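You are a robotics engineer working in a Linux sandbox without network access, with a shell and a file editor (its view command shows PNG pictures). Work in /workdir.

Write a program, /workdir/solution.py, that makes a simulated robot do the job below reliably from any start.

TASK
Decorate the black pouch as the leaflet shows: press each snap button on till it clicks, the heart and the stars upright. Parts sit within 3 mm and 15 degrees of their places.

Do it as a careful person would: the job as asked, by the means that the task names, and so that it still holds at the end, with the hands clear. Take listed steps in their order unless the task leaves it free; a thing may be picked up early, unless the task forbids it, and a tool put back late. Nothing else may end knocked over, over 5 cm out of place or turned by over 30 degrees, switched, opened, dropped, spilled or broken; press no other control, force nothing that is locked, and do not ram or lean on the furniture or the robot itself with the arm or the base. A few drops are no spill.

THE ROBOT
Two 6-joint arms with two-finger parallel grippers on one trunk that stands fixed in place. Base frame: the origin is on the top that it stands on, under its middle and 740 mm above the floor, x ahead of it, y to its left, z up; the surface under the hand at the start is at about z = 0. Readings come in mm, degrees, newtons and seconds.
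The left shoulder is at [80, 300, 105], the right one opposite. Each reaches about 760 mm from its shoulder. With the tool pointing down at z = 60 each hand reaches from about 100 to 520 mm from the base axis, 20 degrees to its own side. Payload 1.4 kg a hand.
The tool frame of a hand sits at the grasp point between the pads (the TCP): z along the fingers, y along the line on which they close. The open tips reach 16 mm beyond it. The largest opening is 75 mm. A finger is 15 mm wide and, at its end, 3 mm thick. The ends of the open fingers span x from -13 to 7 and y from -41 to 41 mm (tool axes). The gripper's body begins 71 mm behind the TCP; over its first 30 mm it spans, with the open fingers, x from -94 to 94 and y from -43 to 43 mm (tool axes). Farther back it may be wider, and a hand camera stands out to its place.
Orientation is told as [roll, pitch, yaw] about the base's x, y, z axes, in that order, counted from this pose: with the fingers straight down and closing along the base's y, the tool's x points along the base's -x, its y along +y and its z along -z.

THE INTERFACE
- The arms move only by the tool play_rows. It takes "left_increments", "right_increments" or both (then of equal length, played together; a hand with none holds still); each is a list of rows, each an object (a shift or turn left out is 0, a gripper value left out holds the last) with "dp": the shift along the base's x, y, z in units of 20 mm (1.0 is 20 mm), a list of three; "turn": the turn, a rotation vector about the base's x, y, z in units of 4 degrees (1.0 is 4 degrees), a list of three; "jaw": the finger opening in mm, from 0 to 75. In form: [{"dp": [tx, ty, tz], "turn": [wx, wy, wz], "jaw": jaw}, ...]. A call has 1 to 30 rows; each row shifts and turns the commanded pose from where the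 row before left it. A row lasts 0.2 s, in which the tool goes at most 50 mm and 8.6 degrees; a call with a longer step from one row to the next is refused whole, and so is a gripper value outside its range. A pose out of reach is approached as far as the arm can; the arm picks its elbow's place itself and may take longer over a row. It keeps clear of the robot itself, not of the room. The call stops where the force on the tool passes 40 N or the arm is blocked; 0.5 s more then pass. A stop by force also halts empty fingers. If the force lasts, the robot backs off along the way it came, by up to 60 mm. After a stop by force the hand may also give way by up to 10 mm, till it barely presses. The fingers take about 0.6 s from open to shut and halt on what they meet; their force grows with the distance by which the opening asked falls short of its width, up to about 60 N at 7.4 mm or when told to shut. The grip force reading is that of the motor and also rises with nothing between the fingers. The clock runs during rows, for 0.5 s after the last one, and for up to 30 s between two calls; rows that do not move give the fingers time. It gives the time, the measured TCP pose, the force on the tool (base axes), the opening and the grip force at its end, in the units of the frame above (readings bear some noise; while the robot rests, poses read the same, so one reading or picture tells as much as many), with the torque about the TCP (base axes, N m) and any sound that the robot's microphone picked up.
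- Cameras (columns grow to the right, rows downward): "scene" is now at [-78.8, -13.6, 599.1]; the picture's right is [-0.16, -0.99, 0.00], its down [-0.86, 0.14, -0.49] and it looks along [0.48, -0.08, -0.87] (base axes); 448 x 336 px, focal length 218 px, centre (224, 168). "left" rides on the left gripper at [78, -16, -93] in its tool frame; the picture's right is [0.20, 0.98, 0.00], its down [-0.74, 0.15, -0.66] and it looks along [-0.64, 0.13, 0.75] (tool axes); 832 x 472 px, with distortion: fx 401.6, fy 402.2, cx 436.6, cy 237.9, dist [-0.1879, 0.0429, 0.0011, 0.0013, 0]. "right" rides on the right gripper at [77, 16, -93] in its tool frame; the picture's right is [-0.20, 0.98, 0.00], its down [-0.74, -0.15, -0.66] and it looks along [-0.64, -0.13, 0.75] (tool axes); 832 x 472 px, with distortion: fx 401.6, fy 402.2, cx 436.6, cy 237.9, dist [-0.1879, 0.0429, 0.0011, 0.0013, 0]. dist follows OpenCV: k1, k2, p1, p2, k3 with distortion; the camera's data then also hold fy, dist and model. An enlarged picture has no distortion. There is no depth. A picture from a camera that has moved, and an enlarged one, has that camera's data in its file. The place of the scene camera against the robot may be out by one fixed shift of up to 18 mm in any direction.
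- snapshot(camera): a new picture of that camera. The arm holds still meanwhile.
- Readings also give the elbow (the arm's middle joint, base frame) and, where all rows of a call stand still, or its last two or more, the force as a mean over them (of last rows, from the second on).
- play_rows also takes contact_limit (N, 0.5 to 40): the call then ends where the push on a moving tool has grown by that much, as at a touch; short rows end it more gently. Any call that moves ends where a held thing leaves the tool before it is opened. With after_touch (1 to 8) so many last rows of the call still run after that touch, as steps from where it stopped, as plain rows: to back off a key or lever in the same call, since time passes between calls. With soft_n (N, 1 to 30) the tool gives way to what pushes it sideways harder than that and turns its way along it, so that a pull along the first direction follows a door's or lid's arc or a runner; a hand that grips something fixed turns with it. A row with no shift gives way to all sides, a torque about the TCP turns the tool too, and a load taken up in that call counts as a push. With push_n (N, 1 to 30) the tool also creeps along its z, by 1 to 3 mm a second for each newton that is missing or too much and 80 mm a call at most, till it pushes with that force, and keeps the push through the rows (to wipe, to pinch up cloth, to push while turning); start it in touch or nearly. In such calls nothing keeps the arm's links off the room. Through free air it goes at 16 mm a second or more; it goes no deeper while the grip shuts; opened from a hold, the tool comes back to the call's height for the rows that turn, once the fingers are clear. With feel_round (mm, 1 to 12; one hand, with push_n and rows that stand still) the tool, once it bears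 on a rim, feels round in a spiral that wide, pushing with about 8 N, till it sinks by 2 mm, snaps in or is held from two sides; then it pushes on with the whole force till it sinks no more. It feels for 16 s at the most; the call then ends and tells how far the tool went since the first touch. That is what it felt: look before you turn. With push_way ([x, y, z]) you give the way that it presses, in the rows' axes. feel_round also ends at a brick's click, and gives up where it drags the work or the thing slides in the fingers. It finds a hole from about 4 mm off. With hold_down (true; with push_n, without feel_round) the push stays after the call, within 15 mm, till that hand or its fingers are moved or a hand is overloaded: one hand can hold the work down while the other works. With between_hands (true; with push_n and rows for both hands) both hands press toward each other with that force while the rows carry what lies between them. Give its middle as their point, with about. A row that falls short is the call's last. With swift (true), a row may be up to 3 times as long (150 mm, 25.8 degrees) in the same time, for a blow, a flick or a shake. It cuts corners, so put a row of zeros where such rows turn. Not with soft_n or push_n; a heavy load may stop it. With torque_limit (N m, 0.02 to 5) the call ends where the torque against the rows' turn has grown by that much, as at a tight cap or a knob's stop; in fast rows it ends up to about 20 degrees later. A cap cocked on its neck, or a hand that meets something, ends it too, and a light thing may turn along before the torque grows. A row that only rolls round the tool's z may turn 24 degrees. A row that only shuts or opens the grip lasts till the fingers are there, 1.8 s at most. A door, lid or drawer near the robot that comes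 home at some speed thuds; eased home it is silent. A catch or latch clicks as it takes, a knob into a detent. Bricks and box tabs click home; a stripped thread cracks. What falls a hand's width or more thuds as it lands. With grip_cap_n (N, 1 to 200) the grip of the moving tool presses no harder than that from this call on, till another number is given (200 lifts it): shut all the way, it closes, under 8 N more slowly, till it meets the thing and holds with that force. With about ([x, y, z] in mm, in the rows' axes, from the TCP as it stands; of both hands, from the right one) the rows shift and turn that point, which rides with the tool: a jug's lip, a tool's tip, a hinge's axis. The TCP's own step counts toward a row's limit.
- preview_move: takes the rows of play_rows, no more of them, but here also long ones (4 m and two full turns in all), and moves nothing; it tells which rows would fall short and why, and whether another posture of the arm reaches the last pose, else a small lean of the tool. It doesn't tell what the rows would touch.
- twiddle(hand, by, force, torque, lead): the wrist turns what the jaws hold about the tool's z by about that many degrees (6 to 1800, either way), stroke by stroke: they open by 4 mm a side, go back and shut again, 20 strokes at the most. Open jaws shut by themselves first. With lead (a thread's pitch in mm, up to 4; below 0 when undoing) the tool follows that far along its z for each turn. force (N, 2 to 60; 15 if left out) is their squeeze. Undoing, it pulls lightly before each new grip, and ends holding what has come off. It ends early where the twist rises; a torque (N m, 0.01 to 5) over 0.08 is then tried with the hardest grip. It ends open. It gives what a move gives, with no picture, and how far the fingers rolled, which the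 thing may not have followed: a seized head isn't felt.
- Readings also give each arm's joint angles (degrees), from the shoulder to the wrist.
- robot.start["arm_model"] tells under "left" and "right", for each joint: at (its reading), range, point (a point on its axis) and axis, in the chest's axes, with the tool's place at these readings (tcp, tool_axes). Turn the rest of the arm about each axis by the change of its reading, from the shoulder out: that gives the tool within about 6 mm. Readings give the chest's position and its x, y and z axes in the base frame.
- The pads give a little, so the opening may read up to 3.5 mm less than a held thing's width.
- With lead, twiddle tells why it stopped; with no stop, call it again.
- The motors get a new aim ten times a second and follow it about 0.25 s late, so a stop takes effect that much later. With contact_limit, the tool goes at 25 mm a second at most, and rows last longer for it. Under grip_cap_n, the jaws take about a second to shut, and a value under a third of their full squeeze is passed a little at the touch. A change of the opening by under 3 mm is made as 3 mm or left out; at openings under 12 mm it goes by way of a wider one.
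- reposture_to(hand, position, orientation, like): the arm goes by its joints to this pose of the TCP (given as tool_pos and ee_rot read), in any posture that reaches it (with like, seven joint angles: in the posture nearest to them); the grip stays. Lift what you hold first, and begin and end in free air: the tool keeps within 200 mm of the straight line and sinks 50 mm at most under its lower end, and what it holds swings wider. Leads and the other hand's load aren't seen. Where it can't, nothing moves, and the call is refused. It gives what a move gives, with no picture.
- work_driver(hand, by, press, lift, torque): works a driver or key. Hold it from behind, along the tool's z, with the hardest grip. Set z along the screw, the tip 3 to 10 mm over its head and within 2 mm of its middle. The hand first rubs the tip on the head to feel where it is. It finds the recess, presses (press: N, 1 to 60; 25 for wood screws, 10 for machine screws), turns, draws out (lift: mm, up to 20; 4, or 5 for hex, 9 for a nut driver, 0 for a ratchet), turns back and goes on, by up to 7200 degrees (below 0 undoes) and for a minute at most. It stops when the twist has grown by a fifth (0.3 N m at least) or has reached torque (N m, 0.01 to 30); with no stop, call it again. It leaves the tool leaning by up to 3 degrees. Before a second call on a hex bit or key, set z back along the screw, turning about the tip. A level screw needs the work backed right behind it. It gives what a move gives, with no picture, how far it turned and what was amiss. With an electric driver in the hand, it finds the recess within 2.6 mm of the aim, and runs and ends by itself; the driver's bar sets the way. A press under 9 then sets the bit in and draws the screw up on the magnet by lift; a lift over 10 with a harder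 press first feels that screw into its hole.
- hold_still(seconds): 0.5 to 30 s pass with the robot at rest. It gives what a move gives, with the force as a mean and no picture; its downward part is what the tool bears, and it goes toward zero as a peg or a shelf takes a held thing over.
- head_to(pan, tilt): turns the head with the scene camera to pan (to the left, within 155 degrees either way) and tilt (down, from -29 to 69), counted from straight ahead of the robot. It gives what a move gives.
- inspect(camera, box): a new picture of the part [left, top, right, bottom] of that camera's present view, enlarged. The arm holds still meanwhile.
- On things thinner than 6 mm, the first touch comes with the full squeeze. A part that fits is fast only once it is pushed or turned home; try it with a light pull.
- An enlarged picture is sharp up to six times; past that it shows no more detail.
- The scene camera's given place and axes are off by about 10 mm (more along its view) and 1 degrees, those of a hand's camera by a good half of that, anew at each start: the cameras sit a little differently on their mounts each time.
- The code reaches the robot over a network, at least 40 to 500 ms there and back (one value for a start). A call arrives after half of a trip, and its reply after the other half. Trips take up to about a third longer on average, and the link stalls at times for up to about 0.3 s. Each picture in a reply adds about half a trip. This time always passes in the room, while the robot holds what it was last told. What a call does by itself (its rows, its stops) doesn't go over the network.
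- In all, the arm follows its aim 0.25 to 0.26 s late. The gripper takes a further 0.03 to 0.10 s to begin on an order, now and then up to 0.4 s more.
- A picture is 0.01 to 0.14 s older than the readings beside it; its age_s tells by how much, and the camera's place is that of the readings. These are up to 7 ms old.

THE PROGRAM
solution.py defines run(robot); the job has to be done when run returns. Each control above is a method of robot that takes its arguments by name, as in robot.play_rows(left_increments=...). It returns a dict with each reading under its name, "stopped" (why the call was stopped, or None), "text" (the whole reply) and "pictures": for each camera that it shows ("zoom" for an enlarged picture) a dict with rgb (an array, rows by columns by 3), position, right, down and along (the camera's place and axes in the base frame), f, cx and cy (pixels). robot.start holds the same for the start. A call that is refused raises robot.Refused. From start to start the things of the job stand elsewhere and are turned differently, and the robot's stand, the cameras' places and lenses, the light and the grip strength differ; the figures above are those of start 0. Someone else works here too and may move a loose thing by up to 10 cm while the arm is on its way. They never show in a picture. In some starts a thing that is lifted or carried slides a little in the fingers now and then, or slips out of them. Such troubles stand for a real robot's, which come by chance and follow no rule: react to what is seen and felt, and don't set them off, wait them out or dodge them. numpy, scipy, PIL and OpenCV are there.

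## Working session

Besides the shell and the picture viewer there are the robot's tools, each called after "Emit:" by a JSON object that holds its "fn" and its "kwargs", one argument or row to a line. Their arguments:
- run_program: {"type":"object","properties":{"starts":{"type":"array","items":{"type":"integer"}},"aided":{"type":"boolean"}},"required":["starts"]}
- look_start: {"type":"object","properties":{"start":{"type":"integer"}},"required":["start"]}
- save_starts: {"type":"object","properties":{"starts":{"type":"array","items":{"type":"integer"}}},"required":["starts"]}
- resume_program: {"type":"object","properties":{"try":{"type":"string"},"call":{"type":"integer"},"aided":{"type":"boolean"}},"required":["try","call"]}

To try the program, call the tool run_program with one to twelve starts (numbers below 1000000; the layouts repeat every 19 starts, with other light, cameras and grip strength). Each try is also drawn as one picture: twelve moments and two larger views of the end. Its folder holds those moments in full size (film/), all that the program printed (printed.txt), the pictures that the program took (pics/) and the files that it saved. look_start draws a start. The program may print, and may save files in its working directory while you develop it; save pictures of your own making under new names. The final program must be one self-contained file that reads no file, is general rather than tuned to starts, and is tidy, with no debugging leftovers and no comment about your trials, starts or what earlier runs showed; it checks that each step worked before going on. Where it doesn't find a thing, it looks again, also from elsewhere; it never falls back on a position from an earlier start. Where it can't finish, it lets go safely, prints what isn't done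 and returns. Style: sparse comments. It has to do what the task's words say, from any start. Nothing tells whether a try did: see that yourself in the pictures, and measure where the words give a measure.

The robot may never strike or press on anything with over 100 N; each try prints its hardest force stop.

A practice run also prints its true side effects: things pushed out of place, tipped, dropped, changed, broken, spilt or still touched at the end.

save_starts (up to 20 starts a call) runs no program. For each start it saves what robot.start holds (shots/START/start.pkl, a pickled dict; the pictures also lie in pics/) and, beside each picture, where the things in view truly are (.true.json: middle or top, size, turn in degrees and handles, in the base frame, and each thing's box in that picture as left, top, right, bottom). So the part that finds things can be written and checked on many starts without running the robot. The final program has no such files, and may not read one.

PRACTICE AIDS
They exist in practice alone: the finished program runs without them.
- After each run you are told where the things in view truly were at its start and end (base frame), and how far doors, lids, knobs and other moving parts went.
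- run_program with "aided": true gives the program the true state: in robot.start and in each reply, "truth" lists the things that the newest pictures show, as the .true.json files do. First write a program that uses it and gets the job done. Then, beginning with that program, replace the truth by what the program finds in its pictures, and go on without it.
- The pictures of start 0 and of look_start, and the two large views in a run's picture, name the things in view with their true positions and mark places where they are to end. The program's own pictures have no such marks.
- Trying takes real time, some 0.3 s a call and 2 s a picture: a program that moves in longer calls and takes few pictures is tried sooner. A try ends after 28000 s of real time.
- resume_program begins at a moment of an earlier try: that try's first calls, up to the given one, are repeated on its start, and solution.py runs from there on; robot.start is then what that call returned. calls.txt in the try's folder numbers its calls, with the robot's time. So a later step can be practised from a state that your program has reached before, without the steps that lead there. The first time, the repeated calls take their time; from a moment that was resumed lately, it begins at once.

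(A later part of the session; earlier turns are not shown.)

Emit:
{"fn": "run_program", "kwargs": {
  "starts": [0,1,3,5,8,9,12,14],
  "aided": true
}}

```text
start 0: the program ran to its end; ended at 687 s after 412 calls; force stops 0; side effects: none; picture: runs/046_start0/film.png
truly, at the start (base frame, mm): leather pouch middle [305.0, -140.0, 7.0], turned -90.0 degrees; round snap button middle [158.0, -61.0, 8.0], turned -96.0 degrees; star snap button middle [426.0, -17.0, 6.0], turned -126.0 degrees; round snap button middle [216.0, 59.0, 8.0], turned 95.0 degrees; round snap button middle [361.0, 221.0, 8.0], turned -23.0 degrees; round snap button middle [132.0, 99.0, 8.0], turned -82.0 degrees; round snap button middle [391.0, -320.0, 8.0], turned -21.0 degrees; round snap button middle [301.0, -464.0, 8.0], turned 30.0 degrees; heart snap button middle [422.0, -219.0, 7.0], turned 46.0 degrees; star snap button middle [434.0, -395.0, 6.0], turned 123.0 degrees; round snap button middle [191.0, -157.0, 8.0], turned 96.0 degrees; spare snap button middle [318.0, -360.0, 17.0], turned -90.0 degrees; button board middle [295.0, -360.0, 6.0], turned -90.0 degrees; spare snap button middle [318.0, 124.0, 17.0], turned -90.0 degrees; leaflet middle [584.0, -135.0, 133.0], turned -91.0 degrees; button board middle [295.0, 80.0, 6.0], turned -90.0 degrees
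truly, at the end (base frame, mm): leather pouch middle [305.0, -140.0, 7.0], turned -90.0 degrees; round snap button middle [158.0, -61.0, 8.0], turned -96.0 degrees; star snap button middle [426.0, -17.0, 6.0], turned -126.0 degrees; round snap button middle [216.0, 59.0, 8.0], turned 95.0 degrees; round snap button middle [361.0, 221.0, 8.0], turned -23.0 degrees; round snap button middle [130.0, 96.0, 8.0], turned -77.0 degrees; round snap button middle [391.0, -320.0, 8.0], turned -21.0 degrees; round snap button middle [301.0, -464.0, 8.0], turned 30.0 degrees; heart snap button middle [307.0, -140.0, 22.0], turned -90.0 degrees; star snap button middle [434.0, -395.0, 6.0], turned 123.0 degrees; round snap button middle [191.0, -157.0, 8.0], turned 96.0 degrees; spare snap button middle [318.0, -360.0, 17.0], turned -90.0 degrees; button board middle [295.0, -360.0, 6.0], turned -90.0 degrees; button board middle [295.0, 80.0, 6.0], turned -90.0 degrees; spare snap button middle [318.0, 124.0, 17.0], turned -90.0 degrees; leaflet middle [584.0, -135.0, 133.0], turned -91.0 degrees
seated [0] drops 3

start 1: the program ran to its end; ended at 1235 s after 587 calls; force stops 0; side effects: none; picture: runs/046_start1/film.png
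truly, at the start (base frame, mm): leather pouch middle [338.0, 126.0, 7.0], turned -178.0 degrees; round snap button middle [167.0, 286.0, 8.0], turned 18.0 degrees; star snap button middle [464.0, 343.0, 6.0], turned 117.0 degrees; round snap button middle [178.0, -242.0, 8.0], turned 53.0 degrees; round snap button middle [416.0, -251.0, 8.0], turned -63.0 degrees; heart snap button middle [186.0, -121.0, 7.0], turned -93.0 degrees; star snap button middle [410.0, -92.0, 6.0], turned 109.0 degrees; spare snap button middle [318.0, 324.0, 17.0], turned -90.0 degrees; button board middle [295.0, 280.0, 6.0], turned -90.0 degrees; button board middle [295.0, -160.0, 6.0], turned -90.0 degrees; suede tassel middle [649.0, -270.0, 305.0], turned -96.0 degrees; suede tassel middle [649.0, -360.0, 305.0], turned -91.0 degrees; suede tassel middle [649.0, -450.0, 305.0], turned -86.0 degrees; leaflet middle [586.0, -1.0, 133.0], turned -88.0 degrees; scrap tray middle [215.0, -665.0, 11.0], turned -90.0 degrees
truly, at the end (base frame, mm): leather pouch middle [338.0, 126.0, 7.0], turned -178.0 degrees; round snap button middle [167.0, 286.0, 8.0], turned 18.0 degrees; round snap button middle [264.0, 9.0, 8.0], turned 26.0 degrees; round snap button middle [215.0, 412.0, 8.0], turned 58.0 degrees; round snap button middle [177.0, -27.0, 8.0], turned -173.0 degrees; round snap button middle [178.0, -242.0, 8.0], turned 53.0 degrees; heart snap button middle [229.0, -7.0, 12.0], turned -104.0 degrees; star snap button middle [410.0, -92.0, 6.0], turned 109.0 degrees; round snap button middle [317.0, -20.0, 8.0], turned 10.0 degrees; button board middle [295.0, -160.0, 6.0], turned -90.0 degrees; spare snap button middle [318.0, -160.0, 17.0], turned -90.0 degrees; button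 board middle [295.0, 280.0, 6.0], turned -90.0 degrees; leaflet middle [586.0, -1.0, 133.0], turned -88.0 degrees
seated [] drops 2

start 3: the program ran to its end; ended at 285 s after 138 calls; force stops 0; side effects: none; picture: runs/046_start3/film.png
truly, at the start (base frame, mm): leather pouch middle [275.0, 86.0, 7.0], turned 92.0 degrees; round snap button middle [165.0, 152.0, 8.0], turned -20.0 degrees; star snap button middle [272.0, 406.0, 6.0], turned 136.0 degrees; round snap button middle [208.0, 290.0, 8.0], turned -145.0 degrees; round snap button middle [291.0, -55.0, 8.0], turned 101.0 degrees; round snap button middle [426.0, 319.0, 8.0], turned 16.0 degrees; round snap button middle [395.0, -123.0, 8.0], turned 180.0 degrees; round snap button middle [110.0, -171.0, 8.0], turned 87.0 degrees; heart snap button middle [409.0, -229.0, 7.0], turned -153.0 degrees; star snap button middle [193.0, -241.0, 6.0], turned -90.0 degrees; round snap button middle [414.0, 16.0, 8.0], turned -162.0 degrees; spare snap button middle [318.0, 324.0, 17.0], turned -90.0 degrees; button board middle [295.0, 280.0, 6.0], turned -90.0 degrees; spare snap button middle [318.0, -160.0, 17.0], turned -90.0 degrees; button board middle [295.0, -160.0, 6.0], turned -90.0 degrees; suede tassel middle [649.0, -270.0, 305.0], turned -96.0 degrees
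truly, at the end (base frame, mm): leather pouch middle [275.0, 86.0, 7.0], turned 92.0 degrees; round snap button middle [165.0, 152.0, 8.0], turned -20.0 degrees; star snap button middle [272.0, 406.0, 6.0], turned 136.0 degrees; round snap button middle [208.0, 290.0, 8.0], turned -145.0 degrees; round snap button middle [291.0, -55.0, 8.0], turned 101.0 degrees; round snap button middle [426.0, 319.0, 8.0], turned 16.0 degrees; round snap button middle [395.0, -123.0, 8.0], turned 180.0 degrees; round snap button middle [110.0, -171.0, 8.0], turned 87.0 degrees; heart snap button middle [273.0, 86.0, 22.0], turned 92.0 degrees; star snap button middle [193.0, -241.0, 6.0], turned -90.0 degrees; round snap button middle [414.0, 16.0, 8.0], turned -162.0 degrees; button board middle [295.0, 280.0, 6.0], turned -90.0 degrees; spare snap button middle [318.0, 324.0, 17.0], turned -90.0 degrees; button board middle [295.0, -160.0, 6.0], turned -90.0 degrees; spare snap button middle [318.0, -160.0, 17.0], turned -90.0 degrees; leaflet middle [569.0, 15.0, 133.0], turned -97.0 degrees
seated [0] drops 3

start 5: the program ran to its end; ended at 814 s after 453 calls; force stops 0; side effects: none; picture: runs/046_start5/film.png
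truly, at the start (base frame, mm): leather pouch middle [305.0, -40.0, 7.0], turned -90.0 degrees; round snap button middle [180.0, 17.0, 8.0], turned 18.0 degrees; star snap button middle [411.0, -7.0, 6.0], turned 50.0 degrees; round snap button middle [411.0, -58.0, 8.0], turned 132.0 degrees; round snap button middle [210.0, 279.0, 8.0], turned 152.0 degrees; round snap button middle [81.0, 111.0, 8.0], turned 132.0 degrees; round snap button middle [416.0, -150.0, 8.0], turned 22.0 degrees; round snap button middle [209.0, -152.0, 8.0], turned 116.0 degrees; heart snap button middle [423.0, -228.0, 7.0], turned 61.0 degrees; star snap button middle [83.0, -134.0, 6.0], turned 127.0 degrees; round snap button middle [161.0, -33.0, 8.0], turned -36.0 degrees; spare snap button middle [318.0, -260.0, 17.0], turned -90.0 degrees; spare snap button middle [318.0, 224.0, 17.0], turned -90.0 degrees; button board middle [295.0, -260.0, 6.0], turned -90.0 degrees; button board middle [295.0, 180.0, 6.0], turned -90.0 degrees; leaflet middle [567.0, -14.0, 133.0], turned -90.0 degrees
truly, at the end (base frame, mm): leather pouch middle [305.0, -40.0, 7.0], turned -90.0 degrees; round snap button middle [180.0, 17.0, 8.0], turned 18.0 degrees; star snap button middle [411.0, -7.0, 6.0], turned 50.0 degrees; round snap button middle [411.0, -58.0, 8.0], turned 132.0 degrees; round snap button middle [210.0, 279.0, 8.0], turned 152.0 degrees; round snap button middle [81.0, 111.0, 8.0], turned 132.0 degrees; round snap button middle [416.0, -150.0, 8.0], turned 22.0 degrees; round snap button middle [209.0, -152.0, 8.0], turned 116.0 degrees; heart snap button middle [174.0, 97.0, 7.0], turned -98.0 degrees; star snap button middle [83.0, -134.0, 6.0], turned 127.0 degrees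; round snap button middle [161.0, -33.0, 8.0], turned -36.0 degrees; button board middle [295.0, 180.0, 6.0], turned -90.0 degrees; spare snap button middle [318.0, 224.0, 17.0], turned -90.0 degrees; button board middle [295.0, -260.0, 6.0], turned -90.0 degrees; spare snap button middle [318.0, -260.0, 17.0], turned -90.0 degrees; scrap tray middle [215.0, -765.0, 11.0], turned -90.0 degrees
seated [] drops 1

start 8: the program ran to its end; ended at 1603 s after 761 calls; force stops 0; side effects: none; picture: runs/046_start8/film.png
truly, at the start (base frame, mm): leather pouch middle [305.0, 60.0, 7.0], turned -90.0 degrees; round snap button middle [324.0, 442.0, 8.0], turned 111.0 degrees; star snap button middle [402.0, -81.0, 6.0], turned -61.0 degrees; round snap button middle [400.0, 219.0, 8.0], turned -68.0 degrees; round snap button middle [62.0, 163.0, 8.0], turned -108.0 degrees; round snap button middle [388.0, -224.0, 8.0], turned -64.0 degrees; heart snap button middle [135.0, -10.0, 7.0], turned -166.0 degrees; star snap button middle [402.0, 57.0, 6.0], turned -72.0 degrees; spare snap button middle [318.0, 324.0, 17.0], turned -90.0 degrees; button board middle [295.0, 280.0, 6.0], turned -90.0 degrees; leaflet middle [547.0, 192.0, 133.0], turned -89.0 degrees; button board middle [295.0, -160.0, 6.0], turned -90.0 degrees; suede tassel middle [649.0, -270.0, 305.0], turned -96.0 degrees; suede tassel middle [649.0, -360.0, 305.0], turned -91.0 degrees; scrap tray middle [215.0, -665.0, 11.0], turned -90.0 degrees
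truly, at the end (base frame, mm): leather pouch middle [305.0, 60.0, 7.0], turned -90.0 degrees; star snap button middle [402.0, -81.0, 6.0], turned -61.0 degrees; round snap button middle [62.0, 163.0, 8.0], turned -108.0 degrees; round snap button middle [178.0, 78.0, 5.0], turned -114.0 degrees; round snap button middle [388.0, -224.0, 8.0], turned -64.0 degrees; heart snap button middle [280.0, 43.0, 23.0], turned 0.0 degrees; star snap button middle [402.0, 57.0, 6.0], turned -72.0 degrees; spare snap button middle [318.0, -160.0, 17.0], turned -90.0 degrees; button board middle [295.0, -160.0, 6.0], turned -90.0 degrees; button board middle [295.0, 280.0, 6.0], turned -90.0 degrees; leaflet middle [547.0, 192.0, 133.0], turned -89.0 degrees
seated [] drops 1

start 9: the program ran to its end; ended at 1696 s after 973 calls; force stops 0; side effects: none; picture: runs/046_start9/film.png
truly, at the start (base frame, mm): leather pouch middle [305.0, 60.0, 7.0], turned -90.0 degrees; star snap button middle [396.0, 228.0, 6.0], turned -25.0 degrees; round snap button middle [139.0, 136.0, 8.0], turned 41.0 degrees; round snap button middle [69.0, 148.0, 8.0], turned 43.0 degrees; round snap button middle [398.0, 183.0, 8.0], turned -7.0 degrees; round snap button middle [422.0, -60.0, 8.0], turned -22.0 degrees; round snap button middle [352.0, -261.0, 8.0], turned 120.0 degrees; heart snap button middle [183.0, -126.0, 7.0], turned 14.0 degrees; star snap button middle [397.0, -126.0, 6.0], turned 57.0 degrees; spare snap button middle [318.0, 324.0, 17.0], turned -90.0 degrees; button board middle [295.0, 280.0, 6.0], turned -90.0 degrees; button board middle [295.0, -160.0, 6.0], turned -90.0 degrees; leaflet middle [572.0, 129.0, 133.0], turned -88.0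 degrees; suede tassel middle [649.0, -270.0, 305.0], turned -96.0 degrees; suede tassel middle [649.0, -360.0, 305.0], turned -91.0 degrees; suede tassel middle [649.0, -450.0, 305.0], turned -86.0 degrees
truly, at the end (base frame, mm): leather pouch middle [305.0, 60.0, 7.0], turned -90.0 degrees; round snap button middle [435.0, 15.0, 8.0], turned -148.0 degrees; star snap button middle [396.0, 228.0, 6.0], turned -25.0 degrees; round snap button middle [139.0, 136.0, 8.0], turned 41.0 degrees; round snap button middle [69.0, 148.0, 8.0], turned 43.0 degrees; round snap button middle [398.0, 183.0, 8.0], turned -7.0 degrees; heart snap button middle [102.0, -4.0, 7.0], turned -5.0 degrees; round snap button middle [174.0, -23.0, 8.0], turned 28.0 degrees; button board middle [295.0, -160.0, 6.0], turned -90.0 degrees; button board middle [295.0, 280.0, 6.0], turned -90.0 degrees; spare snap button middle [318.0, 324.0, 17.0], turned -90.0 degrees; leaflet middle [572.0, 129.0, 133.0], turned -88.0 degrees
seated [] drops 1

start 12: the program ran to its end; ended at 895 s after 454 calls; force stops 0; side effects: none; picture: runs/046_start12/film.png
truly, at the start (base frame, mm): leather pouch middle [255.0, 60.0, 7.0], turned -90.0 degrees; round snap button middle [152.0, 271.0, 8.0], turned 70.0 degrees; star snap button middle [343.0, 380.0, 6.0], turned 136.0 degrees; round snap button middle [145.0, 48.0, 8.0], turned -89.0 degrees; round snap button middle [345.0, 446.0, 8.0], turned 143.0 degrees; round snap button middle [461.0, -195.0, 8.0], turned -84.0 degrees; round snap button middle [96.0, 90.0, 8.0], turned 151.0 degrees; heart snap button middle [228.0, -270.0, 7.0], turned -175.0 degrees; star snap button middle [45.0, -78.0,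 6.0], turned -18.0 degrees; round snap button middle [100.0, -14.0, 8.0], turned -10.0 degrees; leaflet middle [505.0, 180.0, 133.0], turned -98.0 degrees; spare snap button middle [268.0, 324.0, 17.0], turned -90.0 degrees; button board middle [245.0, 280.0, 6.0], turned -90.0 degrees; button board middle [245.0, -160.0, 6.0], turned -90.0 degrees; suede tassel middle [599.0, -270.0, 305.0], turned -96.0 degrees; suede tassel middle [599.0, -360.0, 305.0], turned -91.0 degrees
truly, at the end (base frame, mm): leather pouch middle [255.0, 60.0, 7.0], turned -90.0 degrees; round snap button middle [152.0, 271.0, 8.0], turned 70.0 degrees; round snap button middle [145.0, 48.0, 8.0], turned -89.0 degrees; round snap button middle [461.0, -195.0, 8.0], turned -84.0 degrees; round snap button middle [96.0, 90.0, 8.0], turned 151.0 degrees; heart snap button middle [397.0, -28.0, 7.0], turned -63.0 degrees; star snap button middle [45.0, -78.0, 6.0], turned -18.0 degrees; round snap button middle [100.0, -14.0, 8.0], turned -10.0 degrees; button board middle [245.0, 280.0, 6.0], turned -90.0 degrees; leaflet middle [505.0, 180.0, 133.0], turned -98.0 degrees; button board middle [245.0, -160.0, 6.0], turned -90.0 degrees; scrap tray middle [165.0, -665.0, 11.0], turned -90.0 degrees
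seated [] drops 2

start 14: the program ran to its end; ended at 489 s after 273 calls; force stops 0; side effects: none; picture: runs/046_start14/film.png
truly, at the start (base frame, mm): leather pouch middle [334.0, -248.0, 7.0], turned -69.0 degrees; round snap button middle [450.0, 2.0, 8.0], turned -28.0 degrees; star snap button middle [70.0, -116.0, 6.0], turned -144.0 degrees; round snap button middle [79.0, -28.0, 8.0], turned 4.0 degrees; round snap button middle [140.0, -110.0, 8.0], turned -19.0 degrees; round snap button middle [65.0, -443.0, 8.0], turned -150.0 degrees; star snap button middle [165.0, -251.0, 6.0], turned 114.0 degrees; round snap button middle [377.0, -414.0, 8.0], turned 99.0 degrees; leaflet middle [563.0, -250.0, 133.0], turned -93.0 degrees; spare snap button middle [318.0, -460.0, 17.0], turned -90.0 degrees; button board middle [295.0, -460.0, 6.0], turned -90.0 degrees; spare snap button middle [318.0, 24.0, 17.0], turned -90.0 degrees; button board middle [295.0, -20.0, 6.0], turned -90.0 degrees; suede tassel middle [649.0, -570.0, 305.0], turned -96.0 degrees
truly, at the end (base frame, mm): leather pouch middle [334.0, -248.0, 7.0], turned -69.0 degrees; star snap button middle [70.0, -116.0, 6.0], turned -144.0 degrees; round snap button middle [200.0, -189.0, 8.0], turned 71.0 degrees; round snap button middle [79.0, -28.0, 8.0], turned 4.0 degrees; round snap button middle [140.0, -110.0, 8.0], turned -19.0 degrees; round snap button middle [120.0, -458.0, 8.0], turned -142.0 degrees; round snap button middle [65.0, -443.0, 8.0], turned -150.0 degrees; heart snap button middle [137.0, -360.0, 7.0], turned -174.0 degrees; star snap button middle [165.0, -251.0, 6.0], turned 114.0 degrees; button board middle [295.0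, -460.0, 6.0], turned -90.0 degrees; spare snap button middle [318.0, -460.0, 17.0], turned -90.0 degrees; button board middle [295.0, -20.0, 6.0], turned -90.0 degrees; leaflet middle [563.0, -250.0, 133.0], turned -93.0 degrees
seated [] drops 1
```

```bash
cd /workdir && ls && ls runs | tail -20 && wc -l src/*
```

```text
dev
pics
runs
shots
solution.py
src
src_bak10
src_bak11
src_bak11_gap
src_bak7
src_bak8
src_bak9
start0
042_start117
042_start118
042_start119
042_start120
042_start121
042_start122
042_start123
043_start112
043_start114
044_start0
045_start0
045_start2
046_start0
046_start1
046_start12
046_start14
046_start3
046_start5
046_start8
046_start9
   260 src/a_geom.py
    68 src/c_finger.py
   326 src/d_button.py
   167 src/e_pouch.py
   146 src/f_room.py
   357 src/g_arm.py
   123 src/h_plan.py
   780 src/i_job.py
  2227 total
```

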